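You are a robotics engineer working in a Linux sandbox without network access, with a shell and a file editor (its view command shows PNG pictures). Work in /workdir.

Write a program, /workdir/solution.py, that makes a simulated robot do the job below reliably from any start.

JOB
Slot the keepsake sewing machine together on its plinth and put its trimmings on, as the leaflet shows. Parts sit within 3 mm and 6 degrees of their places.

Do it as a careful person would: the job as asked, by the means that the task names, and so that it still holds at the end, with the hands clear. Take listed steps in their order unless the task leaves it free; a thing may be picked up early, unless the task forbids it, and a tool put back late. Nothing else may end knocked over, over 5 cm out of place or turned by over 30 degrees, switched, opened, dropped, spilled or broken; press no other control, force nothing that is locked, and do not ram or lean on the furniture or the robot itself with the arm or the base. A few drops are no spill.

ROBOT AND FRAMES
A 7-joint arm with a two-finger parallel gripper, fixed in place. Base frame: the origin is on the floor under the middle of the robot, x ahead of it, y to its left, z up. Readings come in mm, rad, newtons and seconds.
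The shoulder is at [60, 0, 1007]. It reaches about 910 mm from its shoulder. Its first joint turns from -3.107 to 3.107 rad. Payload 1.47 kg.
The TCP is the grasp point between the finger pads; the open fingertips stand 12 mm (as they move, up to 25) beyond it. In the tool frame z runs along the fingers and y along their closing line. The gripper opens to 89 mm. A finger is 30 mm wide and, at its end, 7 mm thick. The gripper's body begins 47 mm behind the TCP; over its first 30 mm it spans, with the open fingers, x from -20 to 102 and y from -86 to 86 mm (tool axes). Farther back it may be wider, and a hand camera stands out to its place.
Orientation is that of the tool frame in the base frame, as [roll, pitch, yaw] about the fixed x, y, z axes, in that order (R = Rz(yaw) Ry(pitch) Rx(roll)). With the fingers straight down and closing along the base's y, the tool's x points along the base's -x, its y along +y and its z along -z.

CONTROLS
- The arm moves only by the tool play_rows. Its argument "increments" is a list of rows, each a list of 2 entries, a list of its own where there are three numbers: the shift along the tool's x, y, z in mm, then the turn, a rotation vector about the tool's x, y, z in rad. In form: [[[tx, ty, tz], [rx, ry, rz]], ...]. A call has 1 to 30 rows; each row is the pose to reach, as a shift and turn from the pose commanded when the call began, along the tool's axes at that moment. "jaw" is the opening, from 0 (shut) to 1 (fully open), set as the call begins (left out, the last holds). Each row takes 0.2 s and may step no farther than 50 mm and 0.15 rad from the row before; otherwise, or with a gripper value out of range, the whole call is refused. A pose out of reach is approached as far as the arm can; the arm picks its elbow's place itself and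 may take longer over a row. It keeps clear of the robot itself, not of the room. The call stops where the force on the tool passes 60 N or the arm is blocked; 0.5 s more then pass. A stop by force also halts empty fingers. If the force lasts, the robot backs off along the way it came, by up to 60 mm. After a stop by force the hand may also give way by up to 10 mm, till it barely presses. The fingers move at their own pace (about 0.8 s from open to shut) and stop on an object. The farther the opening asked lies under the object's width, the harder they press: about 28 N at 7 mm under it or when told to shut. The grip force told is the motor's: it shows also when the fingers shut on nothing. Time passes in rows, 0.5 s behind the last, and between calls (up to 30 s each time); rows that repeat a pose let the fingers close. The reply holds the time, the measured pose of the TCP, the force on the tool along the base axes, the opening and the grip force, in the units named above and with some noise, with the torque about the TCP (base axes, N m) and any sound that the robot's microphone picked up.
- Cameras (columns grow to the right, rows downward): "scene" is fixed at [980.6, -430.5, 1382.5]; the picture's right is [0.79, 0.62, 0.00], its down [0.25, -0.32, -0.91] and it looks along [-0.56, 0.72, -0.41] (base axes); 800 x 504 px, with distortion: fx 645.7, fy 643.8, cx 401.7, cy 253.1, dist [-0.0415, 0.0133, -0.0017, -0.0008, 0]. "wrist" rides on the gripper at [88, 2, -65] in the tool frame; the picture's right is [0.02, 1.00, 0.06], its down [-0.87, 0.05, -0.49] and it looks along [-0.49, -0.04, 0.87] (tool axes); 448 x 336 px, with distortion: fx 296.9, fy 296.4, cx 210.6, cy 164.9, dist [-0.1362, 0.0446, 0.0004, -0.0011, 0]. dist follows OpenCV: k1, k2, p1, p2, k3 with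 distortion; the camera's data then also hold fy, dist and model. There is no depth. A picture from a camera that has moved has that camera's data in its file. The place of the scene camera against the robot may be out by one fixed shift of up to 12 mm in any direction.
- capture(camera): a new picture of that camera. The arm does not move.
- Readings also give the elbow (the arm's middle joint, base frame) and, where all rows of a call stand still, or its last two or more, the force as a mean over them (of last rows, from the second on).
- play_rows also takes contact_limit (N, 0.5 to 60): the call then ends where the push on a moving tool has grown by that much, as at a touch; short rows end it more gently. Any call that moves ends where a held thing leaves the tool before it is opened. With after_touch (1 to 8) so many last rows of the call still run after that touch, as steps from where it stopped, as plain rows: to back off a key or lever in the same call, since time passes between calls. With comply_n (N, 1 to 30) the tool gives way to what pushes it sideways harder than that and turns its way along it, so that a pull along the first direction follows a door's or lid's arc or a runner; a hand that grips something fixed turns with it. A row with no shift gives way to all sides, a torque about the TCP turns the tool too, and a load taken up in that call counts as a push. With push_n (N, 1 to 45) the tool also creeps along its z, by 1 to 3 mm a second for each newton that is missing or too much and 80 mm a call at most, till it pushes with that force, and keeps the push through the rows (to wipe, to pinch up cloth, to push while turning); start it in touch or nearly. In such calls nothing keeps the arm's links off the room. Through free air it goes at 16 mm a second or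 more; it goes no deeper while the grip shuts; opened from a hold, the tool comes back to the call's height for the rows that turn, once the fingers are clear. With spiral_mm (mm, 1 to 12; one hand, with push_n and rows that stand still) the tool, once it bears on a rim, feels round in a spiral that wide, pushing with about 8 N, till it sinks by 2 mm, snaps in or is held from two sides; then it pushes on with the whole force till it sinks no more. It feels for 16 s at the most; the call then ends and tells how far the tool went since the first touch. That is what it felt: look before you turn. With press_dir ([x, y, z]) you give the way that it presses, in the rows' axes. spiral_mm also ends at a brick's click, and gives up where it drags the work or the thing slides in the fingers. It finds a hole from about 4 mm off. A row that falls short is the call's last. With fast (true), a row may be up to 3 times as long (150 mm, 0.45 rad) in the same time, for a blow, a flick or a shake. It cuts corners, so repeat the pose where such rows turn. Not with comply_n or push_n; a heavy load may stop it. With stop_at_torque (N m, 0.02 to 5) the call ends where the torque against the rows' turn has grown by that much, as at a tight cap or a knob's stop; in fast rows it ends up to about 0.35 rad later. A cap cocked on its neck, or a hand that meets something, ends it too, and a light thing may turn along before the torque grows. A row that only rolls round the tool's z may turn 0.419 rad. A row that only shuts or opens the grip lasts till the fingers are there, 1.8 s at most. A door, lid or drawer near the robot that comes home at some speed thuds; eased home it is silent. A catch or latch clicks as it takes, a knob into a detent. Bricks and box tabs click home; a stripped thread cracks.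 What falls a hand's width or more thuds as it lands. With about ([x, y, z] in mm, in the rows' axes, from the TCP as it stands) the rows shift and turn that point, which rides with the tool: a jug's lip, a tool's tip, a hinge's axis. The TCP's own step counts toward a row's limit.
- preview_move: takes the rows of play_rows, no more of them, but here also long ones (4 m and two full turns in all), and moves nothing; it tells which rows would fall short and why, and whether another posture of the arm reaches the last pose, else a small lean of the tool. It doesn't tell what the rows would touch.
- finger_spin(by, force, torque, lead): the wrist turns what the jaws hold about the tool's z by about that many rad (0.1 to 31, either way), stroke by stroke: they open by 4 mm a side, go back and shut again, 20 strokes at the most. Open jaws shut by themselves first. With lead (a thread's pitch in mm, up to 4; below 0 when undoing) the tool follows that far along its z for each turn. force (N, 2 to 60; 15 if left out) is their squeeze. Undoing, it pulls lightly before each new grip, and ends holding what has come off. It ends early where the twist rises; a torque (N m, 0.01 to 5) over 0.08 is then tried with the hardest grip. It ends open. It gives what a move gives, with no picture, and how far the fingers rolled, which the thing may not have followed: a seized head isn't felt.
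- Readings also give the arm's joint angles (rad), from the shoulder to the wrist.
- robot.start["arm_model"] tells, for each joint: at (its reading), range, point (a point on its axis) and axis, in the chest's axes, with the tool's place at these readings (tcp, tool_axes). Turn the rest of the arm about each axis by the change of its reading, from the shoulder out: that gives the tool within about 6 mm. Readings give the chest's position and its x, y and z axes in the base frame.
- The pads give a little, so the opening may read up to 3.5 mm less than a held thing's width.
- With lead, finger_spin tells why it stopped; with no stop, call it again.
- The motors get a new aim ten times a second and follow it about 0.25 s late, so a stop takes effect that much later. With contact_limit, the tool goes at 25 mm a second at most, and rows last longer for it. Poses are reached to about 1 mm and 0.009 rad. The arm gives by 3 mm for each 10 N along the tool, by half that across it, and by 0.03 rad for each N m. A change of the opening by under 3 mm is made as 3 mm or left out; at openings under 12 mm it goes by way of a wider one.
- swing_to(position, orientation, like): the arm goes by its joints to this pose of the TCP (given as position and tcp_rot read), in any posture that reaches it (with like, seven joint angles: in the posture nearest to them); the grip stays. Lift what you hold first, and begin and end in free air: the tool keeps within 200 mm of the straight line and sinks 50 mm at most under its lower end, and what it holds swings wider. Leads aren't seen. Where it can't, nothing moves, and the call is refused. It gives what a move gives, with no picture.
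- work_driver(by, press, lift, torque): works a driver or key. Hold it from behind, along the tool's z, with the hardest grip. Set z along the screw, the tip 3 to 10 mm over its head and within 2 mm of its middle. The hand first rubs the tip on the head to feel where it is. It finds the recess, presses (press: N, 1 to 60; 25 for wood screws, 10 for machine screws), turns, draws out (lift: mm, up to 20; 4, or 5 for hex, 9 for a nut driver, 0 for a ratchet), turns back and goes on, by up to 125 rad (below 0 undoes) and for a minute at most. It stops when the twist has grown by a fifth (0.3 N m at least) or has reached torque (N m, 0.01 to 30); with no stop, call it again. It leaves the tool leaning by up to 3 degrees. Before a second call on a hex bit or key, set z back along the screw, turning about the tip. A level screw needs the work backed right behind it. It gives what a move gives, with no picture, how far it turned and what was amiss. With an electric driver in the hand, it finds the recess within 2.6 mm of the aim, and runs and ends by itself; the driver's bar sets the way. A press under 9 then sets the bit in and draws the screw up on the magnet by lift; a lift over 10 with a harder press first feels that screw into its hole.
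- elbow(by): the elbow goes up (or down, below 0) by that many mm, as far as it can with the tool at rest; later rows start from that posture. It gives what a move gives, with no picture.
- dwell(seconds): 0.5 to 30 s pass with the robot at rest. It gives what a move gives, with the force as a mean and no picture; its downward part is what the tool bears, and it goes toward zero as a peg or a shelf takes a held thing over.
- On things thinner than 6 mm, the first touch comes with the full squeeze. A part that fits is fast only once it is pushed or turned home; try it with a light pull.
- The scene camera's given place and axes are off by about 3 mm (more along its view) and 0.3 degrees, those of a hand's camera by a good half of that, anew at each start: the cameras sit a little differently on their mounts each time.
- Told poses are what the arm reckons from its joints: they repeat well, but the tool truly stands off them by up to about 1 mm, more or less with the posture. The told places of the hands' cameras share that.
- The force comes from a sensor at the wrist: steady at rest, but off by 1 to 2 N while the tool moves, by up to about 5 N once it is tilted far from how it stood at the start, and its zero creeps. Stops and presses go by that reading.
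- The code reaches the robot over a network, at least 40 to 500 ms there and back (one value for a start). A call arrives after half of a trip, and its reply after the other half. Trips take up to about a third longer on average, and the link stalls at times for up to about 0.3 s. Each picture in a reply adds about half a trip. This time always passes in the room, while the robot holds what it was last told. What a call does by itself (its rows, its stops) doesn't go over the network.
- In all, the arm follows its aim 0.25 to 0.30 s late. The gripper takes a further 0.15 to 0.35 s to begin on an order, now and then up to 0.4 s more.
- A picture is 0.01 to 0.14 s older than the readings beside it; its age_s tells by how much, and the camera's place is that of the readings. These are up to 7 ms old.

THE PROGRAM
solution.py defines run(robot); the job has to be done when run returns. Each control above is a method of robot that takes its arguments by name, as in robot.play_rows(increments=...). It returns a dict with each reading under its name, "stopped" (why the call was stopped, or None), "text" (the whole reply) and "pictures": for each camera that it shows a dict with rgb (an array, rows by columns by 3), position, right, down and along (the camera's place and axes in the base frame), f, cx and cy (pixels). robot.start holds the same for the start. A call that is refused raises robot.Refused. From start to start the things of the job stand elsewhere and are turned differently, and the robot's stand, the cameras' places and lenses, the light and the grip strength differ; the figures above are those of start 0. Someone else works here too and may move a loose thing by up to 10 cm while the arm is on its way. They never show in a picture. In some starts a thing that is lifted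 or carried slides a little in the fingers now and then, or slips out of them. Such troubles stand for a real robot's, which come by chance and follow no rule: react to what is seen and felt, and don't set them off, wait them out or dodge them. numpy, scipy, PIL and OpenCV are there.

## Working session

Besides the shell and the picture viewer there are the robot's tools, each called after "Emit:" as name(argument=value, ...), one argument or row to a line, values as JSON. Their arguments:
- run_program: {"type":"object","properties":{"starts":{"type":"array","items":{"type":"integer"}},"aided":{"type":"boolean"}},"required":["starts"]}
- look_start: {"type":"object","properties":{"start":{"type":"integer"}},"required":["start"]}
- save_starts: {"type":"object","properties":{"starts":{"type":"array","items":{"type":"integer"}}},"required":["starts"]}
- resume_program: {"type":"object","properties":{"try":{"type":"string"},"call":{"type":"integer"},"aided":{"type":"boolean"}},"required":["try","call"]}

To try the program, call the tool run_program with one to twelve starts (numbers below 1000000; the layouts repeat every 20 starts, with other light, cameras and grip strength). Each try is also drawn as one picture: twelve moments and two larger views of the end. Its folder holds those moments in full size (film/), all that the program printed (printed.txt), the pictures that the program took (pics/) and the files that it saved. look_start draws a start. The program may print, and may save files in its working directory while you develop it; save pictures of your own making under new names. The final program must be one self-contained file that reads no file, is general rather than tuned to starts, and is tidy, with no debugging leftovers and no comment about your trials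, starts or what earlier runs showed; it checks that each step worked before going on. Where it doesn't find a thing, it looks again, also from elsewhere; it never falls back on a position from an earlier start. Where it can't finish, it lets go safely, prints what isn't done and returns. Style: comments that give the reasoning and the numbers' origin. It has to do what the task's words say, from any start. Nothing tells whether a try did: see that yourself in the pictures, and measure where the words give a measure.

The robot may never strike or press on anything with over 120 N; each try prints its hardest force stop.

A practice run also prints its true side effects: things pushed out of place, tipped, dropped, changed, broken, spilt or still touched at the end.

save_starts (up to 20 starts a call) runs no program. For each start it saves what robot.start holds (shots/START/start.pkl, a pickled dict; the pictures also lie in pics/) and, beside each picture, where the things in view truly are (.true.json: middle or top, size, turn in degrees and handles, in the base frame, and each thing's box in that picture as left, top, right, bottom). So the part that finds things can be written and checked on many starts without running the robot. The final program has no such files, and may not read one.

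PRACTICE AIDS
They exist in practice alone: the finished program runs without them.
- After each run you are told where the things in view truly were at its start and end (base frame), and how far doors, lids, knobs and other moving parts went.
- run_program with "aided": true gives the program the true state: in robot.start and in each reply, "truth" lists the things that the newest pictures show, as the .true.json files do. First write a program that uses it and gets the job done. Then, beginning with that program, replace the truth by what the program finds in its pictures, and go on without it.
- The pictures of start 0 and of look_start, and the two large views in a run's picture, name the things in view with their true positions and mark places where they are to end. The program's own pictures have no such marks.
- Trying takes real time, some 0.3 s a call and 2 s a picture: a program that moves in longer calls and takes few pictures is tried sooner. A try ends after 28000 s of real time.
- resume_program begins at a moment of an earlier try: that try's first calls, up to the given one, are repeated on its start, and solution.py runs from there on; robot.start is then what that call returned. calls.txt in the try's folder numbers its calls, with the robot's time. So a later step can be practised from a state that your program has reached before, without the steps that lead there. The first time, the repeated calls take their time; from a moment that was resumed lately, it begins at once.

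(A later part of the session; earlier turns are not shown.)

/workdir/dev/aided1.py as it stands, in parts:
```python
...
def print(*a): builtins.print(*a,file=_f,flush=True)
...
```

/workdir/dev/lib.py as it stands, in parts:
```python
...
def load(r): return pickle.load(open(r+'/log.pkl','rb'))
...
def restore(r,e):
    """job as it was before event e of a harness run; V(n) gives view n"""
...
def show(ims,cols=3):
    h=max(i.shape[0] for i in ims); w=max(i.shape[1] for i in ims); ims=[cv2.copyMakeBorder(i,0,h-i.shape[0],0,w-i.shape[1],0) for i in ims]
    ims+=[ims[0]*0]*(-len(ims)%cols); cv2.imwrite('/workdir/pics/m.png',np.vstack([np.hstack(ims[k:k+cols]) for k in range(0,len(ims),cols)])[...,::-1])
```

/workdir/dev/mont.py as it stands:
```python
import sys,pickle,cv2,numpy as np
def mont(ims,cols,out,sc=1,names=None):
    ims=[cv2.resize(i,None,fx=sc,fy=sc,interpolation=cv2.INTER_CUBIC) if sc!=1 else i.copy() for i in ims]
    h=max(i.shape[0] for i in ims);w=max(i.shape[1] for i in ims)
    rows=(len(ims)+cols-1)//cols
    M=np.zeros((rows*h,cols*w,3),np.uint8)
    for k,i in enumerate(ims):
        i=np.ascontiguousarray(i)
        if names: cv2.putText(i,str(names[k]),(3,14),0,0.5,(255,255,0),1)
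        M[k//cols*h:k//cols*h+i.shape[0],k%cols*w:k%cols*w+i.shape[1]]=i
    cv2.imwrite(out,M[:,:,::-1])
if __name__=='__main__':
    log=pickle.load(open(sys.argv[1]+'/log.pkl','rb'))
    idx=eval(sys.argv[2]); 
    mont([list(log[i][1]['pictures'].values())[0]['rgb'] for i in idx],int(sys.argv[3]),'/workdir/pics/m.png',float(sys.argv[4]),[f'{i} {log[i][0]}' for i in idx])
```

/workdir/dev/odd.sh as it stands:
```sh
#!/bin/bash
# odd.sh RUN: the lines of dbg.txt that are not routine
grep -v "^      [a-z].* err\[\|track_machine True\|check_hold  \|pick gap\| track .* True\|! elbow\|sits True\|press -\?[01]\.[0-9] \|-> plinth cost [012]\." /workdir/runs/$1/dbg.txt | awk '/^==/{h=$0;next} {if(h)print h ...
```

Emit:
run_program(
  starts=[136,137,139,146,148,120,122,125],
  aided=true,
)

```text
start 136: the program ran to its end; ended at 618 s after 348 calls; force stops 0; side effects: none; picture: runs/032_start136/film.png
truly, at the start (base frame, mm): slotted plinth middle [583.0, 380.0, 763.0], turned -53.0 degrees; machine side middle [464.0, 567.0, 801.0], turned -43.0 degrees; machine side middle [432.0, 533.0, 801.0], turned -43.0 degrees; pink head plate middle [422.0, 475.0, 773.0], turned 137.0 degrees; hand wheel middle [364.0, 529.0, 776.0], turned 137.0 degrees; heart sign middle [360.0, 465.0, 774.0], turned 137.0 degrees; spool deck middle [529.0, 230.0, 760.0], turned 63.0 degrees; yellow miniature spool middle [429.0, 390.0, 760.0], turned -141.0 degrees; purple miniature spool middle [575.0, 188.0, 760.0], turned -63.0 degrees; pink pincushion middle [618.0, 170.0, 762.0], turned -40.0 degrees; silver thimble middle [750.0, 217.0, 760.0], turned -111.0 degrees
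truly, at the end (base frame, mm): slotted plinth middle [583.0, 378.0, 763.0], turned -54.0 degrees; machine side middle [588.0, 374.0, 801.0], turned -54.0 degrees; machine side middle [606.0, 387.0, 801.0], turned -54.0 degrees; pink head plate middle [568.0, 420.0, 839.0], turned -144.0 degrees; hand wheel middle [631.0, 335.0, 832.0], turned -144.0 degrees; heart sign middle [557.0, 359.0, 774.0], turned 126.0 degrees; spool deck middle [606.0, 369.0, 852.0], turned 126.0 degrees; yellow miniature spool middle [598.0, 380.0, 855.0], turned -142.0 degrees; purple miniature spool middle [614.0, 358.0, 855.0], turned -80.0 degrees; pink pincushion middle [528.0, 407.0, 777.0], turned -97.0 degrees; silver thimble middle [595.0, 318.0, 775.0], turned -134.0 degrees

start 137: the program ran to its end; ended at 541 s after 346 calls; force stops 0; side effects: none; picture: runs/032_start137/film.png
truly, at the start (base frame, mm): slotted plinth middle [463.0, 457.0, 753.0], turned 131.0 degrees; machine side middle [293.0, 627.0, 793.0], turned -48.0 degrees; machine side middle [257.0, 594.0, 793.0], turned -48.0 degrees; pink head plate middle [185.0, 596.0, 764.0], turned 132.0 degrees; hand wheel middle [241.0, 534.0, 767.0], turned 132.0 degrees; heart sign middle [175.0, 530.0, 764.0], turned 132.0 degrees; spool deck middle [536.0, 185.0, 750.0], turned -168.0 degrees; yellow miniature spool middle [463.0, 265.0, 750.0], turned 103.0 degrees; purple miniature spool middle [382.0, 383.0, 750.0], turned -136.0 degrees; pink pincushion middle [489.0, 323.0, 752.0], turned -99.0 degrees; silver thimble middle [325.0, 422.0, 750.0], turned -141.0 degrees; small cream petal ring middle [80.0, 666.0, 747.0], turned 27.0 degrees; grey parts stand middle [232.0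, 581.0, 747.0], turned -48.0 degrees; large red petal ring middle [17.0, 723.0, 748.0], turned -19.0 degrees
truly, at the end (base frame, mm): slotted plinth middle [463.0, 456.0, 753.0], turned 131.0 degrees; machine side middle [458.0, 460.0, 793.0], turned 131.0 degrees; machine side middle [440.0, 445.0, 793.0], turned 131.0 degrees; pink head plate middle [483.0, 413.0, 832.0], turned 41.0 degrees; hand wheel middle [410.0, 496.0, 825.0], turned -139.0 degrees; heart sign middle [488.0, 478.0, 764.0], turned -49.0 degrees; spool deck middle [439.0, 463.0, 846.0], turned 131.0 degrees; yellow miniature spool middle [449.0, 453.0, 850.0], turned 63.0 degrees; purple miniature spool middle [429.0, 474.0, 850.0], turned -155.0 degrees; pink pincushion middle [522.0, 430.0, 768.0], turned 136.0 degrees; silver thimble middle [445.0, 518.0, 765.0], turned 117.0 degrees; small cream petal ring middle [80.0, 666.0, 747.0], turned 27.0 degrees; grey parts stand middle [232.0, 581.0, 747.0], turned -48.0 degrees; large red petal ring middle [17.0, 723.0, 748.0], turned -19.0 degrees

start 139: the program ran to its end; ended at 940 s after 520 calls; force stops 0; side effects: none; picture: runs/032_start139/film.png
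truly, at the start (base frame, mm): slotted plinth middle [450.0, 397.0, 752.0], turned -43.0 degrees; machine side middle [379.0, 564.0, 791.0], turned -49.0 degrees; machine side middle [343.0, 533.0, 791.0], turned -49.0 degrees; pink head plate middle [327.0, 475.0, 763.0], turned -49.0 degrees; hand wheel middle [274.0, 537.0, 765.0], turned -49.0 degrees; heart sign middle [263.0, 472.0, 763.0], turned 131.0 degrees; spool deck middle [418.0, 280.0, 749.0], turned 99.0 degrees; yellow miniature spool middle [458.0, 178.0, 749.0], turned -51.0 degrees; purple miniature spool middle [602.0, 333.0, 749.0], turned -90.0 degrees; pink pincushion middle [542.0, 155.0, 752.0], turned 46.0 degrees; silver thimble middle [521.0, 297.0, 749.0], turned 143.0 degrees; grey parts stand middle [319.0, 520.0, 747.0], turned -49.0 degrees; small cream petal ring middle [181.0, 639.0, 747.0], turned 16.0 degrees
truly, at the end (base frame, mm): slotted plinth middle [446.0, 400.0, 752.0], turned -42.0 degrees; machine side middle [453.0, 397.0, 791.0], turned -42.0 degrees; machine side middle [468.0, 414.0, 791.0], turned -42.0 degrees; pink head plate middle [423.0, 439.0, 829.0], turned 48.0 degrees; hand wheel middle [502.0, 367.0, 822.0], turned -132.0 degrees; heart sign middle [425.0, 376.0, 763.0], turned -42.0 degrees; spool deck middle [471.0, 396.0, 842.0], turned 138.0 degrees; yellow miniature spool middle [461.0, 405.0, 846.0], turned -147.0 degrees; purple miniature spool middle [482.0, 386.0, 846.0], turned -125.0 degrees; pink pincushion middle [386.0, 418.0, 767.0], turned 2.0 degrees; silver thimble middle [471.0, 343.0, 764.0], turned 66.0 degrees; grey parts stand middle [319.0, 520.0, 747.0], turned -49.0 degrees; small cream petal ring middle [181.0, 639.0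, 747.0], turned 16.0 degrees
Looking again: stopped in row 5: the held thing left the tool; the commanded pose is now the measured one.
Looking again: the thimble is not where it was.

start 146: the program ran to its end; ended at 1023 s after 763 calls; force stops 0; side effects: none; picture: runs/032_start146/film.png
truly, at the start (base frame, mm): slotted plinth middle [487.0, 507.0, 761.0], turned -53.0 degrees; machine side middle [375.0, 675.0, 800.0], turned -31.0 degrees; machine side middle [350.0, 633.0, 800.0], turned -31.0 degrees; pink head plate middle [281.0, 615.0, 771.0], turned 149.0 degrees; hand wheel middle [353.0, 572.0, 774.0], turned 149.0 degrees; heart sign middle [291.0, 548.0, 772.0], turned 149.0 degrees; spool deck middle [431.0, 340.0, 758.0], turned 34.0 degrees; yellow miniature spool middle [538.0, 408.0, 758.0], turned 25.0 degrees; purple miniature spool middle [524.0, 304.0, 758.0], turned -47.0 degrees; pink pincushion middle [384.0, 396.0, 760.0], turned -38.0 degrees; silver thimble middle [596.0, 254.0, 757.0], turned -94.0 degrees; grey parts stand middle [330.0, 613.0, 755.0], turned -31.0 degrees
truly, at the end (base frame, mm): slotted plinth middle [491.0, 506.0, 761.0], turned -52.0 degrees; machine side middle [496.0, 502.0, 800.0], turned -52.0 degrees; machine side middle [515.0, 516.0, 800.0], turned -52.0 degrees; pink head plate middle [474.0, 550.0, 839.0], turned 38.0 degrees; hand wheel middle [541.0, 463.0, 832.0], turned -142.0 degrees; heart sign middle [465.0, 486.0, 772.0], turned 127.0 degrees; spool deck middle [515.0, 497.0, 853.0], turned -52.0 degrees; yellow miniature spool middle [505.0, 509.0, 857.0], turned 23.0 degrees; purple miniature spool middle [524.0, 486.0, 857.0], turned -47.0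 degrees; pink pincushion middle [434.0, 535.0, 775.0], turned -71.0 degrees; silver thimble middle [505.0, 444.0, 773.0], turned -154.0 degrees; grey parts stand middle [330.0, 613.0, 755.0], turned -31.0 degrees
Looking again: stopped in row 4: the held thing left the tool; the commanded pose is now the measured one.

start 148: the program ran to its end; ended at 517 s after 340 calls; force stops 0; side effects: none; picture: runs/032_start148/film.png
truly, at the start (base frame, mm): slotted plinth middle [552.0, 349.0, 749.0], turned -53.0 degrees; machine side middle [484.0, 532.0, 789.0], turned -65.0 degrees; machine side middle [440.0, 511.0, 789.0], turned -65.0 degrees; pink head plate middle [371.0, 535.0, 760.0], turned 115.0 degrees; hand wheel middle [407.0, 458.0, 763.0], turned 115.0 degrees; heart sign middle [343.0, 473.0, 761.0], turned 115.0 degrees; spool deck middle [704.0, 150.0, 746.0], turned 159.0 degrees; yellow miniature spool middle [648.0, 105.0, 746.0], turned -46.0 degrees; purple miniature spool middle [842.0, 262.0, 746.0], turned 131.0 degrees; pink pincushion middle [509.0, 186.0, 749.0], turned 8.0 degrees; silver thimble middle [409.0, 309.0, 746.0], turned 2.0 degrees
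truly, at the end (base frame, mm): slotted plinth middle [551.0, 349.0, 749.0], turned -52.0 degrees; machine side middle [557.0, 345.0, 789.0], turned -52.0 degrees; machine side middle [575.0, 359.0, 789.0], turned -52.0 degrees; pink head plate middle [534.0, 393.0, 829.0], turned -143.0 degrees; hand wheel middle [602.0, 305.0, 822.0], turned 38.0 degrees; heart sign middle [524.0, 329.0, 761.0], turned -52.0 degrees; spool deck middle [575.0, 340.0, 843.0], turned 128.0 degrees; yellow miniature spool middle [566.0, 352.0, 846.0], turned -1.0 degrees; purple miniature spool middle [584.0, 328.0, 846.0], turned -177.0 degrees; pink pincushion middle [492.0, 379.0, 764.0], turned -13.0 degrees; silver thimble middle [565.0, 286.0, 762.0], turned 114.0 degrees

start 120: the program ran to its end; ended at 506 s after 338 calls; force stops 0; side effects: none; picture: runs/032_start120/film.png
truly, at the start (base frame, mm): slotted plinth middle [313.0, 520.0, 751.0], turned 5.0 degrees; machine side middle [161.0, 671.0, 791.0], turned -22.0 degrees; machine side middle [143.0, 626.0, 791.0], turned -22.0 degrees; pink head plate middle [78.0, 596.0, 762.0], turned 158.0 degrees; hand wheel middle [156.0, 565.0, 765.0], turned 158.0 degrees; heart sign middle [99.0, 532.0, 762.0], turned 158.0 degrees; spool deck middle [600.0, 414.0, 748.0], turned 112.0 degrees; yellow miniature spool middle [269.0, 399.0, 748.0], turned 158.0 degrees; purple miniature spool middle [431.0, 415.0, 748.0], turned -68.0 degrees; pink pincushion middle [214.0, 422.0, 751.0], turned -109.0 degrees; silver thimble middle [435.0, 270.0, 748.0], turned -50.0 degrees; grey rest middle [485.0, 459.0, 744.0], turned 4.0 degrees
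truly, at the end (base frame, mm): slotted plinth middle [313.0, 521.0, 751.0], turned 5.0 degrees; machine side middle [320.0, 524.0, 791.0], turned 5.0 degrees; machine side middle [317.0, 547.0, 791.0], turned 5.0 degrees; pink head plate middle [267.0, 531.0, 830.0], turned 95.0 degrees; hand wheel middle [377.0, 541.0, 823.0], turned 95.0 degrees; heart sign middle [316.0, 488.0, 762.0], turned -174.0 degrees; spool deck middle [333.0, 537.0, 844.0], turned -174.0 degrees; yellow miniature spool middle [319.0, 535.0, 848.0], turned -171.0 degrees; purple miniature spool middle [347.0, 538.0, 848.0], turned -39.0 degrees; pink pincushion middle [257.0, 488.0, 766.0], turned -113.0 degrees; silver thimble middle [374.0, 500.0, 763.0], turned 43.0 degrees; grey rest middle [485.0, 459.0, 744.0], turned 4.0 degrees

start 122: the program ran to its end; ended at 6633 s after 3158 calls; force stops 0; side effects: keep rack was pushed out of place; picture: runs/032_start122/film.png
truly, at the start (base frame, mm): slotted plinth middle [412.0, 381.0, 747.0], turned -35.0 degrees; machine side middle [264.0, 517.0, 785.0], turned -55.0 degrees; machine side middle [224.0, 489.0, 785.0], turned -55.0 degrees; pink head plate middle [155.0, 501.0, 757.0], turned 125.0 degrees; hand wheel middle [202.0, 433.0, 760.0], turned 125.0 degrees; heart sign middle [137.0, 437.0, 758.0], turned 125.0 degrees; spool deck middle [556.0, 314.0, 744.0], turned 16.0 degrees; yellow miniature spool middle [274.0, 291.0, 744.0], turned -101.0 degrees; purple miniature spool middle [562.0, 163.0, 744.0], turned -84.0 degrees; pink pincushion middle [458.0, 210.0, 746.0], turned -158.0 degrees; silver thimble middle [434.0, 459.0, 743.0], turned 59.0 degrees; small cream petal ring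 middle [31.0, 528.0, 742.0], turned 36.0 degrees; grey parts stand middle [199.0, 480.0, 741.0], turned -55.0 degrees; large red petal ring middle [-40.0, 575.0, 742.0], turned -10.0 degrees; leaf spray middle [110.0, 633.0, 739.0], turned -33.0 degrees; small purple petal ring middle [13.0, 665.0, 741.0], turned 13.0 degrees
truly, at the end (base frame, mm): slotted plinth middle [418.0, 411.0, 747.0], turned -26.0 degrees; machine side middle [425.0, 410.0, 785.0], turned -26.0 degrees; machine side middle [435.0, 431.0, 785.0], turned -26.0 degrees; pink head plate middle [326.0, 481.0, 764.0], turned -65.0 degrees; hand wheel middle [235.0, 509.0, 766.0], turned 52.0 degrees; heart sign middle [219.0, 571.0, 759.0], turned 52.0 degrees; spool deck middle [556.0, 314.0, 744.0], turned 16.0 degrees; yellow miniature spool middle [274.0, 291.0, 744.0], turned -101.0 degrees; purple miniature spool middle [562.0, 163.0, 744.0], turned -84.0 degrees; pink pincushion middle [458.0, 210.0, 746.0], turned -158.0 degrees; small cream petal ring middle [31.0, 528.0, 742.0], turned 36.0 degrees; large red petal ring middle [-40.0, 575.0, 742.0], turned -10.0 degrees; grey parts stand middle [281.0, 523.0, 749.0], turned -128.0 degrees; leaf spray middle [110.0, 633.0, 739.0], turned -33.0 degrees; small purple petal ring middle [13.0, 665.0, 741.0], turned 13.0 degrees
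Looking again: stopped in row 3: the held thing left the tool; the commanded pose is now the measured one.
Looking again: stopped in row 5: the held thing left the tool; the commanded pose is now the measured one.
Looking again: the head plate is not where it was.
Looking again: stopped in row 23: the held thing left the tool; the commanded pose is now the measured one.
Looking again: the head plate is nowhere to be seen.
Looking again: the head plate is nowhere to be seen.
Looking again: the head plate is nowhere to be seen.
Looking again: the head plate is not where it was.
Looking again: the head plate is nowhere to be seen.
Looking again: the head plate is nowhere to be seen.
Looking again: the head plate is nowhere to be seen.
Looking again: the head plate is nowhere to be seen.
Looking again: the head plate is nowhere to be seen.
Looking again: the fingers cannot get at the head plate.
Stopped: the head plate could not be put in its place.  Not done: head plate, hand wheel, spool deck, yellow spool, purple spool, thimble, pincushion, heart sign.

start 125: the program ran to its end; ended at 521 s after 339 calls; force stops 0; side effects: none; picture: runs/032_start125/film.png
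truly, at the start (base frame, mm): slotted plinth middle [554.0, 261.0, 762.0], turned -103.0 degrees; machine side middle [482.0, 458.0, 799.0], turned -43.0 degrees; machine side middle [450.0, 424.0, 799.0], turned -43.0 degrees; pink head plate middle [382.0, 421.0, 772.0], turned 137.0 degrees; hand wheel middle [440.0, 366.0, 775.0], turned 137.0 degrees; heart sign middle [378.0, 357.0, 772.0], turned 137.0 degrees; spool deck middle [618.0, 9.0, 759.0], turned 43.0 degrees; yellow miniature spool middle [690.0, 271.0, 759.0], turned 173.0 degrees; purple miniature spool middle [543.0, 98.0, 759.0], turned 22.0 degrees; pink pincushion middle [585.0, 76.0, 761.0], turned -36.0 degrees; silver thimble middle [668.0, 137.0, 758.0], turned -168.0 degrees
truly, at the end (base frame, mm): slotted plinth middle [553.0, 260.0, 762.0], turned -102.0 degrees; machine side middle [553.0, 253.0, 799.0], turned -102.0 degrees; machine side middle [575.0, 248.0, 799.0], turned -102.0 degrees; pink head plate middle [575.0, 299.0, 837.0], turned 168.0 degrees; hand wheel middle [552.0, 196.0, 831.0], turned 168.0 degrees; heart sign middle [522.0, 267.0, 772.0], turned 78.0 degrees; spool deck middle [561.0, 237.0, 850.0], turned 78.0 degrees; yellow miniature spool middle [565.0, 251.0, 854.0], turned 170.0 degrees; purple miniature spool middle [558.0, 224.0, 854.0], turned 24.0 degrees; pink pincushion middle [539.0, 320.0, 776.0], turned -27.0 degrees; silver thimble middle [515.0, 211.0, 773.0], turned 126.0 degrees
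```

```bash
cd /workdir; dev/odd.sh 032_start122 190 | head -90
```

```text
  [e0 p12] survey level 732.5 scale 0.953 [0.72, 0.8, 0.89, 0.58, 0.25, 0.46, 0.46, 0.49, 0.46, 0.7, 0.63, 0.41, 0.48, 0.62, 0.61, 0.48] err[-0.   0.9 -0.8] t0/0 
== side t=52 real=116 [ 0.5  0.7 -0.   1.   0.1  1.4  2.4]
  SETBACK the arm fell short
     ! play_rows [] stopped in row 3: the held thing left the tool; the commanded pose is now the measured one z=857
  SETBACK stopped in row 3: the held thing left the tool; the commanded pose is now the measured one
     TRUTH moved slotted plinth [-30.  15.   0.] tilt 0
  [e6 p22] take_stock lost: side (26s)
  [e20 p25] identify side [387. 418. 748.] 0.49 [0.14, 0.49, 0.49, 0.2] err[-0.5  0.5  0. ] t0/1
  [e19 p25] hunt side err[-0.5  0.5  0. ] t0/1 (13s)
     press 10.1 (10.3, [0, 0, 0]) (10.1, [0, 0, 0])
     press 10.1 (10.2, [0, 0, 0]) (10.1, [0, 0, 0])
     press 9.9 (10.2, [0, 0, 1]) (9.9, [0, 0, 1])
     press 10.0 (10.4, [0, 0, 0]) (10.0, [0, 0, 1])
     press 10.0 (10.0, [0, 0, 0]) (10.0, [0, 0, 1])
     press 10.1 (9.9, [0, 0, 0]) (10.1, [0, 0, 0])
     press 9.7 (9.8, [0, 0, 0]) (9.7, [0, 0, 0])
     press 9.8 (10.1, [0, 0, 0]) (9.9, [0, 0, 1])
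     press 9.9 (10.1, [0, 0, 0]) (9.9, [0, 0, 1])
     press 9.9 (9.9, [0, 0, 0]) (9.9, [0, 0, 0])
     press 9.6 (9.7, [0, 0, 0]) (9.6, [0, 0, 0])
     press 9.8 (9.8, [0, 0, 1]) (9.8, [0, 0, 0])
     press 9.9 (10.2, [0, 0, 1]) (9.9, [0, 0, 0])
     press 9.7 (9.9, [0, 0, 0]) (9.8, [0, 0, 1])
     press 9.8 (9.7, [0, 0, 1]) (9.8, [0, 0, 1])
     TRUTH moved slotted plinth [3. 1. 0.] tilt 0
     press 9.6 (9.6, [0, 0, 1]) (9.7, [0, 0, 1])
     press 9.5 (9.5, [0, 0, 1]) (9.5, [0, 0, 1])
     press 9.5 (9.4, [0, 0, 1]) (9.5, [0, 0, 0])
     press 9.5 (9.5, [0, 0, 0]) (9.5, [0, 0, 1])
     press 9.4 (9.2, [0, 0, 1]) (9.4, [0, 0, 1])
     press 9.6 (9.6, [0, 0, 1]) (9.6, [0, 0, 0])
  [e73 p78] identify side [224. 490. 748.] 0.47 [0.22, 0.2, 0.19, 0.17] err[-0.1  0.   0.2] t1/0 (63s)
  [e72 p78] hunt side err[-0.1  0.   0.2] t1/0 (73s)
  [e77 p82] check_hold SLID [0.45, 0.48] [-1.5  0.1  5.2 -2. ] err[-0.3 -0.3 -0.6] t2/2
     press 10.7 (10.7, [0, 0, 0]) (10.7, [0, 0, 0])
     press 10.7 (10.9, [0, 0, 1]) (10.7, [0, 0, 1])
     press 10.6 (10.8, [0, 0, 0]) (10.6, [0, 0, 1])
     press 10.5 (10.9, [0, 0, 1]) (10.5, [0, 0, 1])
     press 10.7 (10.7, [0, 0, 0]) (10.7, [0, 0, 1])
     press 10.7 (10.8, [0, 0, 1]) (10.7, [-1, 0, 2])
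     press 10.8 (10.8, [0, 0, 1]) (10.8, [0, 0, 1])
     press 10.6 (10.5, [0, 0, 0]) (10.6, [0, 0, 0])
     press 10.7 (10.7, [0, 0, 1]) (10.7, [0, 0, 1])
     press 10.5 (10.6, [0, 0, 1]) (10.5, [0, 0, 1])
     press 10.3 (10.5, [0, 0, 1]) (10.3, [0, 0, 1])
     press 10.1 (10.5, [0, 0, 1]) (10.2, [0, 0, 1])
     press 10.4 (10.4, [0, 0, 1]) (10.4, [0, 0, 1])
     press 10.0 (10.1, [0, 0, 0]) (10.1, [0, 0, 1])
     press 9.8 (9.8, [0, 0, 1]) (9.8, [0, 0, 0])
     press 9.9 (10.1, [0, 0, 1]) (9.9, [0, 0, 1])
     press 10.2 (10.1, [0, 0, 0]) (10.2, [0, 0, 1])
     press 10.2 (10.0, [0, 0, 1]) (10.2, [0, 0, 1])
     press 10.0 (10.1, [0, 0, 0]) (10.0, [0, 0, 0])
     press 9.9 (9.8, [0, 0, 0]) (9.9, [0, 0, 1])
     press 10.1 (10.0, [0, 0, 1]) (10.1, [1, 0, 1])
  [e126 p131] identify side [224. 489. 748.] 0.47 [0.09, 0.37, 0.37, 0.36] err[-0.9 -0.1  0.1] t2/3 (51s)
  [e125 p131] hunt side err[-0.9 -0.1  0.1] t2/3 (61s)
     press 10.4 (10.3, [0, 0, 1]) (10.4, [0, 0, 1])
     press 10.6 (10.6, [0, 0, 0]) (10.6, [0, 0, 1])
     press 10.3 (10.6, [0, 0, 1]) (10.3, [0, 0, 1])
     press 10.6 (10.5, [0, 0, 1]) (10.6, [0, 0, 1])
     press 10.3 (10.5, [0, 0, 0]) (10.3, [0, 0, 1])
     press 10.2 (10.2, [1, 0, 1]) (10.3, [0, 0, 1])
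     TRUTH moved slotted plinth [3. 1. 0.] tilt 0
     press 10.3 (10.5, [0, 0, 1]) (10.3, [0, 0, 1])
     press 10.2 (10.4, [0, 0, 1]) (10.3, [0, 0, 1])
     press 10.0 (10.3, [0, 0, 0]) (10.0, [0, 0, 1])
     press 10.4 (10.1, [0, 0, 1]) (10.4, [0, 0, 1])
     press 10.2 (10.3, [0, 0, 1]) (10.2, [0, 0, 1])
     press 6.9 (7.1, [1, 0, 1]) (7.0, [0, 0, 1])
  [e156 p161] check_hold SLID [0.45, 0.46] [ 0.  -0.1 -3.4 -0.1] err[-1.   0.2 -0.9] t0/0
     press 10.0 (10.5, [0, 0, 1]) (10.1, [0, 0, 1])
     press 10.4 (10.5, [0, 0, 1]) (10.4, [0, 0, 1])
     press 10.2 (10.2, [0, 0, 1]) (10.2, [1, 0, 1])
     press 10.2 (10.2, [0, 0, 1]) (10.2, [0, 0, 1])
     press 10.1 (10.1, [0, 0, 1]) (10.1, [0, 0, 1])
     press 10.4 (10.2, [0, 0, 0]) (10.4, [0, 0, 1])
     press 10.2 (10.3, [0, 0, 1]) (10.3, [0, 1, 1])
     TRUTH moved slotted plinth [3. 2. 0.] tilt 0
     press 10.0 (10.2, [0, 0, 1]) (10.1, [0, 0, 1])
     press 10.0 (10.1, [0, 0, 1]) (10.0, [0, 0, 1])
  [e179 p184] identify side [224. 490. 748.] 0.48 [0.18, 0.48, 0.48, 0.18] err[-0.8  0.   0.4] t0/0 (93s)
  [e178 p184] hunt side err[-0.8  0.   0.4] t0/0 (103s)
     press 11.1 (11.1, [1, 0, 0]) (11.1, [1, 0, 1])
     press 10.8 (11.0, [0, 0, 1]) (10.8, [0, 0, 1])
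     press 10.7 (10.8, [1, 0, 1]) (10.7, [1, 0, 1])
     press 10.7 (10.8, [1, 1, 0]) (10.8, [0, 1, 1])
     press 10.7 (10.7, [1, 1, 1]) (10.7, [0, 0, 1])
     press 11.0 (10.8, [0, 1, 1]) (11.0, [1, 0, 1])
     press 10.8 (10.9, [0, 0, 1]) (10.8, [1, 0, 1])
```

```bash
cd /workdir && sed -n 15,50p runs/032_start122/dbg.txt | cut -c1-170; dev/odd.sh 032_start122 190 | tail -n +91 | grep -v "^     press" | head -70
```

```text
== side t=52 real=116 [ 0.5  0.7 -0.   1.   0.1  1.4  2.4]
  [e1 p12] transfer side -> plinth cost 0.0 w4 open14 lean 0.00 room 4.0
  [e3 p14] track side True 0.59 err[-0.4  1.  -0.4] t0/0
  [e2 p14] pick gap 3.5 (16s)
  [e4 p16] check_hold  [0.42, 0.42] [-0.3 -0.2 -0.4 -0.4] err[-1.1  0.7 -1. ] t0/0
  [e5 p16] track_machine True 0.74 [0.3 0.4 0.1 0. ] err[-0.8  0.9 -1.1] t0/0
  SETBACK the arm fell short
     ! play_rows [] stopped in row 3: the held thing left the tool; the commanded pose is now the measured one z=857
  SETBACK stopped in row 3: the held thing left the tool; the commanded pose is now the measured one
     TRUTH moved slotted plinth [-30.  15.   0.] tilt 0
  [e7 p22] track_machine True 0.26 [-4.7 -3.6  0.3 -0.1] err[ 24.4 -17.7  -0.8] t0/0
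  [e8 p22] track parts stand True 0.68 err[-0.9 -0.1 -0.9] t0/0
  [e9 p22] track side True 0.37 err[-1.  -0.2 -0.8] t0/0
  [e10 p22] track head plate True 0.43 err[-0.3 -0.2 -0.7] t0/0
  [e11 p22] track hand wheel True 0.47 err[-0.2 -0.4 -0.9] t0/0
  [e12 p22] track spool deck True 0.69 err[-0.9 -0.1 -1.1] t0/0
  [e13 p22] track yellow spool True 0.6 err[-0.1  0.4 -0.9] t0/0
  [e14 p22] track purple spool True 0.41 err[-0.5  0.  -1. ] t0/0
  [e15 p22] track thimble True 0.32 err[-1.2  0.3 -0.7] t0/0
  [e16 p22] track pincushion True 0.49 err[-0.8  0.4  0.2] t0/0
  [e17 p22] track heart sign True 0.58 err[-0.2  0.5 -1.2] t0/0
  [e18 p22] track rest True 0.61 err[-0.8  0.2 -0.9] t0/0
  [e6 p22] take_stock lost: side (26s)
  [e20 p25] identify side [387. 418. 748.] 0.49 [0.14, 0.49, 0.49, 0.2] err[-0.5  0.5  0. ] t0/1
  [e19 p25] hunt side err[-0.5  0.5  0. ] t0/1 (13s)
  [e21 p25] transfer side -> plinth cost 0.0 w4 open14 lean 0.01 room 4.0
  [e23 p27] track side True 0.59 err[-0.7  0.8 -0.3] t0/1
  [e22 p27] pick gap 3.5 (15s)
  [e24 p29] check_hold  [0.43, 0.43] [-0.  -0.4 -0.  -0.4] err[-1.2  0.3 -0.6] t0/0
  [e25 p29] track_machine True 0.3 [0.6 0.3 0.1 0.5] err[ 25.1 -17.4  -0.7] t0/0
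  [e26 p31] check_hold  [0.42, 0.43] [-0.3 -0.3  0.2 -0.4] err[-0.9  0.8 -0.8] t0/0
  [e27 p31] track_machine True 0.33 [ 0.1  0.1 -0.   0. ] err[ 25.3 -17.3  -0.7] t0/0
     press 10.1 (10.3, [0, 0, 0]) (10.1, [0, 0, 0])
  [e28 p33] check_hold  [0.43, 0.43] [-0.4 -0.1 -0.  -0.6] err[-1.   0.3 -0.7] t0/0
  [e29 p33] track_machine True 0.32 [ 0.3 -0.2 -0.1 -0. ] err[ 25.5 -17.5  -0.8] t0/0
     press 10.1 (10.2, [0, 0, 0]) (10.1, [0, 0, 0])
  [e232 p237] identify side [223. 489. 748.] 0.41 [0.11, 0.25, 0.0, 0.0] err[-0.7  0.5 -0.2] t0/0 (80s)
  [e231 p237] hunt side err[-0.7  0.5 -0.2] t0/0 (90s)
     TRUTH moved slotted plinth [3. 1. 0.] tilt 0
     TRUTH moved slotted plinth [3. 1. 0.] tilt 0
  [e285 p290] identify side [223. 489. 748.] 0.48 [0.17, 0.48, 0.48, 0.17] err[-0.7 -0.2  0.2] t0/0 (92s)
  [e284 p290] hunt side err[-0.7 -0.2  0.2] t0/0 (101s)
     TRUTH moved pink head plate [-2. -2.  0.] tilt 0
     TRUTH moved slotted plinth [3. 1. 0.] tilt 0
     TRUTH moved slotted plinth [3. 1. 0.] tilt 0
  [e338 p343] identify side [222. 488. 748.] 0.46 [0.14, 0.21, 0.18, 0.21] err[-0.4 -0.5 -0.3] t1/1 (77s)
  [e337 p343] hunt side err[-0.4 -0.5 -0.3] t1/1 (88s)
     TRUTH moved slotted plinth [2. 2. 0.] tilt 0
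     TRUTH moved slotted plinth [3. 0. 0.] tilt 0
  [e384 p389] check_hold SLID [0.45, 0.46] [-0.7 -0.3 -1.9 -0.4] err[-0.6  0.7 -0.9] t0/0
  [e391 p396] identify side [222. 489. 748.] 0.48 [0.13, 0.48, 0.48, 0.18] err[-0.4  0.8  0.4] t1/1 (98s)
  [e390 p396] hunt side err[-0.4  0.8  0.4] t1/1 (112s)
     TRUTH moved grey parts stand [-3. -1.  0.] tilt 0
     TRUTH moved slotted plinth [3. 1. 0.] tilt 0
  [e441 p446] check_hold SLID [0.44, 0.44] [ 0.3 -0.5 -1.8  0.1] err[-0.2 -0.8 -0.2] t0/0
  [e444 p449] identify side [222. 488. 748.] 0.45 [0.14, 0.34, 0.32, 0.0] err[-0.7  0.1 -0.3] t1/0 (95s)
  [e443 p449] hunt side err[-0.7  0.1 -0.3] t1/0 (107s)
     TRUTH moved slotted plinth [3. 2. 0.] tilt 0
     TRUTH moved silver thimble [1. 3. 0.] tilt 0
     TRUTH moved slotted plinth [3. 1. 0.] tilt 0
     TRUTH moved silver thimble [2. 2. 0.] tilt 0
  [e497 p502] identify side [222. 489. 748.] 0.50 [0.39, 0.39, 0.73, 0.5] err[-1.   0.5  0.2] t2/3
  [e496 p502] hunt side err[-1.   0.5  0.2] t2/3 (10s)
     ! play_rows [] stopped in row 5: the held thing left the tool; the commanded pose is now the measured one z=917
  SETBACK stopped in row 5: the held thing left the tool; the commanded pose is now the measured one
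  [e501 p510] take_stock lost: side (23s)
  [e515 p513] identify side [257. 477. 748.] 0.51 [0.1, 0.51, 0.51, 0.17] err[-1.1 -0.3 -0.1] t34/34 (33s)
  [e514 p513] hunt side err[-1.1 -0.3 -0.1] t34/34 (45s)
  [e519 p517] check_hold SLID [0.47, 0.67] [ 2.3 -0.2  5.3  3.5] err[ 0.2  0.3 -0.5] t3/4
  [e523 p521] check_hold SLID [0.49, 0.67] [ 1.5 -0.1 -1.2  3.1] err[ 0.8  0.3 -1. ] t3/3
  [e526 p523] track_machine False 0.22 [0. 0. 0. 0.] err[ 26.6 -12.9  -1.6] t0/0
  [e527 p523] find_machine 0.58 err[ 0.4  1.4 -2. ] t0/0
     TRUTH moved silver thimble [1. 3. 0.] tilt 0
== side t=3038 real=5108 [ 0.9  0.3 -0.1  2.3  1.5  0.2  1.5]
  [e530 p525] transfer side -> plinth cost 3.0 w32 open42 lean 0.34 room 4.0 (11s)
     TRUTH moved pink head plate [133.  75.   6.] tilt 11
     TRUTH moved hand wheel [34. 76.  6.] tilt 9
     TRUTH moved heart sign [ 83. 134.   1.] tilt 12
     TRUTH moved keepsake leaflet [3. 3. 0.] tilt 0
     TRUTH moved grey parts stand [86. 45.  8.] tilt 5
== head plate t=3120 real=5223 [ 1.   0.2 -0.2  2.3  1.   0.2  1.9]
  [e543 p537] track head plate False 0.01 err[-132.3  -74.7   -6.9] t0/11
  SETBACK the head plate is not where it was
  [e546 p543] track parts stand False 0.03 err[-84.8 -44.6  -9. ] t0/5
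  [e544 p543] take_stock lost: head plate (28s)
  [e556 p546] identify head plate [153. 499. 748.] 0.15 [0.14, 0.13, 0.07, 0.09] err[-0.5 -0.9 -6.8] t0/11 (27s)
  [e557 p549] identify head plate [208. 553. 773.] 0.53 [0.21, 0.53, 0.53, 0.32] err[-0.2  0.1 -0.5] t11/11
  [e555 p549] hunt head plate err[-0.2  0.1 -0.5] t11/11 (69s)
     ! play_rows [] stopped in row 23: the held thing left the tool; the commanded pose is now the measured one z=896
  SETBACK stopped in row 23: the held thing left the tool; the commanded pose is now the measured one
  [e561 p557] take_stock lost: head plate (26s)
     ! play_rows ['out of reach, approached as far as the arm can: row 4 (row 4: the arm is stretched; short by 12.0 mm and 0.052 rad)'] None z=975
  SETBACK the arm fell short
  [e573 p560] identify head plate [360. 472. 748.] 0.19 [0.12, 0.14, 0.13, 0.13] err[  1.   -7.6 -15. ] t87/92 (29s)
  [e574 p563] identify head plate [396. 280. 785.] 0.08 [0.16, 0.13, 0.13, 0.09] err[ 128.5 -254.7    0.5] t16/92 (28s)
  [e575 p566] identify head plate [ 63. 541. 785.] 0.14 [0.13, 0.16, 0.16, 0.16] err[-369.9   86.1  -18.7] t102/92 (25s)
  [e576 p569] identify head plate [-12. 574. 761.] 0.16 [0.19, 0.15, 0.15, 0.13] err[-357.    91.9   -8.4] t138/92 (25s)
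  [e577 p572] identify head plate [748. 454. 742.] 0.04 [0.0, 0.05, 0.05, 0.09] err[403.1 -14.1   5.1] t6/92 (9s)
  [e578 p575] identify head plate [337. 736. 742.] 0.09 [0.02, 0.12, 0.12, 0.08] err[-42.8 147.5   5. ] t7/92 (26s)
  [e579 p578] identify head plate [103. 655. 742.] 0.15 [0.13, 0.13, 0.12, 0.1] err[ 54.6 -45.   58.9] t0/92 (27s)
  SETBACK the head plate is nowhere to be seen
  [e580 p588] take_stock lost: head plate (44s)
     ! play_rows ['out of reach, approached as far as the arm can: row 4 (row 4: the arm is stretched; short by 13.0 mm and 0.087 rad)'] None z=976
  SETBACK the arm fell short
     ! swing_to [] None z=1036
  [e592 p591] identify head plate [360. 472. 748.] 0.13 [0.08, 0.18, 0.18, 0.16] err[-4.5  8.2  9. ] t173/92 (26s)
```

```bash
cd /workdir/dev && cat > a.py <<'E'
from lib import *
import lib
r='032_start122'
L=load('/workdir/runs/'+r); lib.load=lambda r:L
job,b,V,ev,log=restore(r,5)
print(ev['state']['text'])
ims=[]
for n in (14,15,16,21,22,23):
    v=V(n); ims.append(cv2.resize(v.rgb,(560,420))); print(n,v.rep['time_s'],[(t['name'],t['centre'],t['tilt'],t['yaw']) for t in v.rep['truth'] if 'plinth' in t['name'] or 'side' in t['name']])
show(ims)
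E
python3 a.py; awk '$2>75 && $2<125' ../runs/032_start122/calls.txt | tr '\n' ';'
```

```text
time_s: 98.0
position: [435.9, 394.2, 867.2]
tcp_rot: [-3.141, 0.005, -0.612]
ft_force: [0.2, 0.0, -0.3]
mean force: [0.28, 0.0, -0.3]
torque: [-0.01, 0.03, 0.0]
finger_gap: 3.5
gripper_force: 20.2
joint angles: [0.621, 0.361, 0.206, 1.876, -0.086, 0.913, 1.478]
elbow: [177.0, 97.0, 1262.8]
chest position: [-0.0, 0.1, 1006.9]
chest axes: [[1.0, 0.0, 0.0], [0.0, 1.0, 0.0], [0.0, 0.0, 1.0]]
14 84.8 [('slotted plinth', [412.0, 381.0, 747.0], 0, -35.0), ('machine side', [264.0, 517.0, 785.0], 0, -55.0), ('machine side', [224.0, 489.0, 785.0], 0, -55.0)]
15 98.0 [('slotted plinth', [412.0, 381.0, 747.0], 0, -35.0), ('machine side', [264.0, 517.0, 785.0], 0, -55.0), ('machine side', [432.0, 397.0, 821.0], 0, -35.0)]
16 98.0 [('slotted plinth', [412.0, 381.0, 747.0], 0, -35.0), ('machine side', [264.0, 517.0, 785.0], 0, -55.0), ('machine side', [432.0, 397.0, 821.0], 0, -35.0)]
21 132.7 [('slotted plinth', [382.0, 396.0, 747.0], 0, -35.0), ('machine side', [264.0, 517.0, 785.0], 0, -55.0), ('machine side', [401.0, 412.0, 785.0], 1, -35.0)]
22 138.5 [('slotted plinth', [382.0, 396.0, 747.0], 0, -35.0), ('machine side', [264.0, 517.0, 785.0], 0, -55.0), ('machine side', [401.0, 412.0, 785.0], 1, -35.0)]
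23 144.3 [('slotted plinth', [382.0, 396.0, 747.0], 0, -35.0), ('machine side', [264.0, 517.0, 785.0], 0, -55.0), ('machine side', [401.0, 412.0, 785.0], 1, -35.0)]
35 78.0 s play_rows;36 79.3 s dwell;37 79.5 s capture;38 81.4 s play_rows;39 82.6 s play_rows;40 83.6 s play_rows;41 84.8 s dwell;42 85.0 s capture;43 86.4 s play_rows;44 89.4 s play_rows;45 90.8 s play_rows;46 92.3 s play_rows;47 96.8 s play_rows;48 98.0 s dwell;49 98.3 s capture;50 98.6 s capture;51 101.1 s play_rows;52 102.8 s play_rows;53 104.4 s play_rows;54 106.2 s play_rows;55 107.2 s play_rows;56 109.2 s play_rows;57 112.8 s play_rows;58 114.1 s dwell;59 114.3 s capture;60 116.5 s play_rows;61 117.7 s dwell;62 117.9 s capture;63 122.4 s play_rows;64 123.6 s dwell;65 123.8 s capture;
```

View /workdir/pics/m.png

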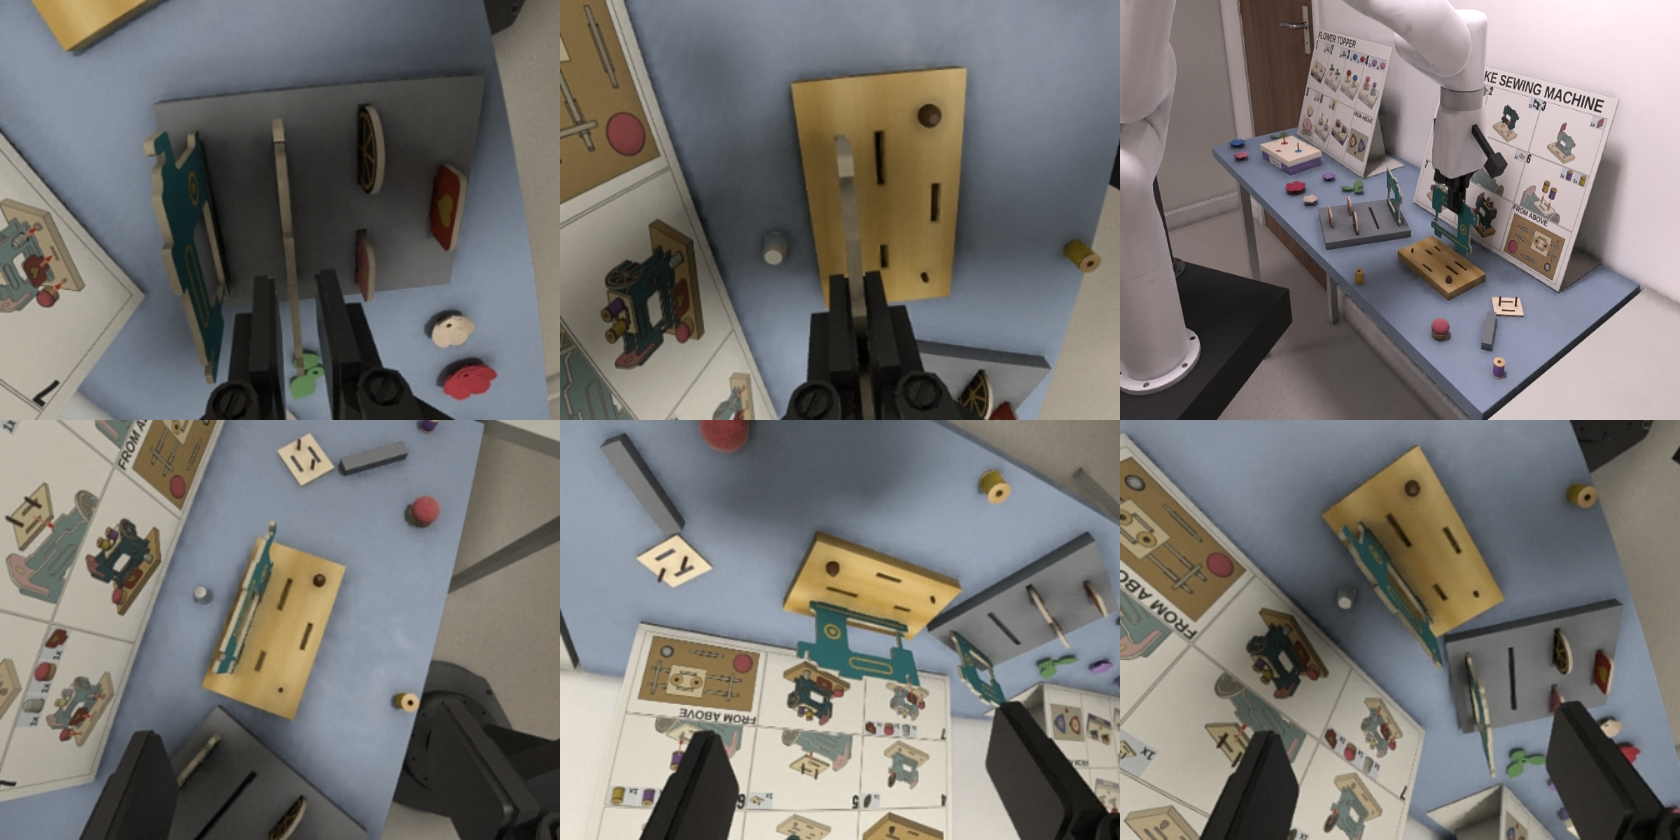

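```bash
cd /workdir/dev && sed -n '/e526/,/e543/p' ../runs/032_start122/dbg.txt | cut -c1-170; cat > a.py <<'E'
from lib import *
import lib
r='032_start122'
L=load('/workdir/runs/'+r); lib.load=lambda r:L
job,b,V,ev,log=restore(r,530)
ims=[]
for n in (524,525,526,527,528,529):
    v=V(n); ims.append(cv2.resize(v.rgb,(560,420))); print(n,v.rep['time_s'],v.rep['position'],v.rep['joint angles'],[(t['name'],t['centre'],t['tilt'],t['yaw']) for t in v.rep['truth'] if 'plinth' in t['name'] or 'side' in t['name'] or 'stand' in t['name']])
show(ims)
E
python3 a.py; awk '$2>3036 && $2<3105' ../runs/032_start122/calls.txt | tr '\n' ';'
```

```text
  [e526 p523] track_machine False 0.22 [0. 0. 0. 0.] err[ 26.6 -12.9  -1.6] t0/0
  [e527 p523] find_machine 0.58 err[ 0.4  1.4 -2. ] t0/0
     press 1.4 (1.2, [0, 3, 0]) (1.1, [0, 2, 0])
     TRUTH moved silver thimble [1. 3. 0.] tilt 0
  [e529 p525] track_machine True 0.56 [-1.1  0.2  0.7  0.2] err[ 0.4  0.7 -1.4] t0/0
  [e528 p525] sits True 0.6 [-0.3 -0.6  0.4 -0.2 -0.  -0.1] err[ 0.6  0.5 -0.7] t0/0
== side t=3038 real=5108 [ 0.9  0.3 -0.1  2.3  1.5  0.2  1.5]
  [e530 p525] transfer side -> plinth cost 3.0 w32 open42 lean 0.34 room 4.0 (11s)
  [e532 p527] track side True 0.74 err[-0.  -0.3 -0.5] t8/7
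  [e531 p527] pick gap 32.4 (29s)
     TRUTH moved pink head plate [133.  75.   6.] tilt 11
     TRUTH moved hand wheel [34. 76.  6.] tilt 9
     TRUTH moved heart sign [ 83. 134.   1.] tilt 12
     TRUTH moved keepsake leaflet [3. 3. 0.] tilt 0
     TRUTH moved grey parts stand [86. 45.  8.] tilt 5
  [e533 p529] check_hold  [0.48, 0.49] [ 0.4 -0.1  0.2 -0.4] err[-0.5 -0.2 -0.7] t0/0
  [e534 p529] track_machine True 0.61 [-0.3 -0.9  0.3  0.2] err[ 0.1  0.7 -1.1] t0/0
  [e535 p531] check_hold  [0.53, 0.55] [-0.  -0.   0.2 -0.7] err[ 0.4 -0.4 -1.1] t0/0
  [e536 p531] track_machine True 0.52 [0.3 0.3 0.2 0.1] err[ 0.5  1.  -1. ] t0/0
     press 9.8 (10.0, [0, 2, 0]) (9.8, [0, 2, 0])
  [e537 p533] check_hold  [0.59, 0.59] [ 0.3 -0.  -0.2 -0.5] err[-0.5  0.1 -0.3] t1/0
  [e538 p533] track_machine True 0.53 [-0.1 -0.   0.   0.1] err[ 0.5  1.  -1. ] t0/0
     press -0.4 (-0.4, [0, 2, 0])
  [e540 p535] track_machine True 0.52 [-0.5 -0.4  0.2  0.8] err[ 0.   0.6 -0.8] t0/0
  [e539 p535] sits True 0.58 [-0.2 -0.3  0.1 -0.2  0.  -0. ] err[-0.1  0.2 -0.3] t0/0
== head plate t=3120 real=5223 [ 1.   0.2 -0.2  2.3  1.   0.2  1.9]
  [e541 p535] transfer head plate -> plinth cost 0.6 w4 open14 lean 0.00 room 4.0
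  [e543 p537] track head plate False 0.01 err[-132.3  -74.7   -6.9] t0/11
524 3037.7 [442.9, 379.3, 828.6] [0.902, 0.279, -0.052, 2.257, 1.492, 0.159, 1.459] [('slotted plinth', [418.0, 412.0, 747.0], 0, -27.0), ('machine side', [266.0, 520.0, 785.0], 7, -55.0), ('machine side', [435.0, 431.0, 785.0], 0, -27.0), ('grey parts stand', [197.0, 479.0, 741.0], 0, -55.0)]
525 3037.7 [442.9, 379.3, 828.6] [0.902, 0.279, -0.052, 2.257, 1.492, 0.159, 1.459] [('slotted plinth', [418.0, 412.0, 747.0], 0, -27.0), ('machine side', [266.0, 520.0, 785.0], 7, -55.0), ('machine side', [435.0, 431.0, 785.0], 0, -27.0), ('grey parts stand', [197.0, 479.0, 741.0], 0, -55.0)]
526 3064.5 [280.4, 431.3, 859.9] [0.724, 0.066, 0.394, 2.405, -0.466, 0.414, -2.234] [('slotted plinth', [418.0, 412.0, 747.0], 0, -27.0), ('machine side', [266.0, 520.0, 785.0], 7, -55.0), ('machine side', [435.0, 431.0, 785.0], 0, -27.0), ('grey parts stand', [197.0, 479.0, 741.0], 0, -55.0)]
527 3069.7 [259.6, 478.4, 832.5] [0.876, 0.239, 0.323, 2.265, -0.632, 0.433, -2.025] [('slotted plinth', [418.0, 412.0, 747.0], 0, -27.0), ('machine side', [266.0, 520.0, 785.0], 7, -55.0), ('machine side', [435.0, 431.0, 785.0], 0, -27.0), ('grey parts stand', [197.0, 479.0, 741.0], 0, -55.0)]
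528 3092.5 [445.2, 383.3, 862.2] [1.141, 0.208, -0.342, 2.278, 0.766, 0.286, 2.168] [('slotted plinth', [418.0, 411.0, 747.0], 0, -27.0), ('machine side', [426.0, 412.0, 855.0], 0, -27.0), ('machine side', [435.0, 431.0, 785.0], 0, -27.0), ('grey parts stand', [282.0, 524.0, 749.0], 5, -127.0)]
529 3092.5 [445.2, 383.3, 862.2] [1.141, 0.208, -0.342, 2.278, 0.766, 0.286, 2.168] [('slotted plinth', [418.0, 411.0, 747.0], 0, -27.0), ('machine side', [426.0, 412.0, 855.0], 0, -27.0), ('machine side', [435.0, 431.0, 785.0], 0, -27.0), ('grey parts stand', [282.0, 524.0, 749.0], 5, -127.0)]
2040 3036.4 s play_rows;2041 3037.7 s dwell;2042 3037.9 s capture;2043 3038.2 s capture;2044 3056.3 s play_rows;2045 3061.9 s play_rows;2046 3063.3 s play_rows;2047 3064.5 s dwell;2048 3064.7 s capture;2049 3065.8 s play_rows;2050 3067.1 s play_rows;2051 3068.4 s play_rows;2052 3069.7 s dwell;2053 3069.9 s capture;2054 3071.3 s play_rows;2055 3074.5 s play_rows;2056 3076.4 s play_rows;2057 3078.0 s play_rows;2058 3084.0 s play_rows;2059 3089.7 s play_rows;2060 3091.3 s play_rows;2061 3092.5 s dwell;2062 3092.7 s capture;2063 3093.1 s capture;2064 3097.4 s play_rows;2065 3098.6 s dwell;2066 3098.9 s capture;2067 3099.2 s capture;2068 3101.5 s play_rows;2069 3103.5 s play_rows;
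```

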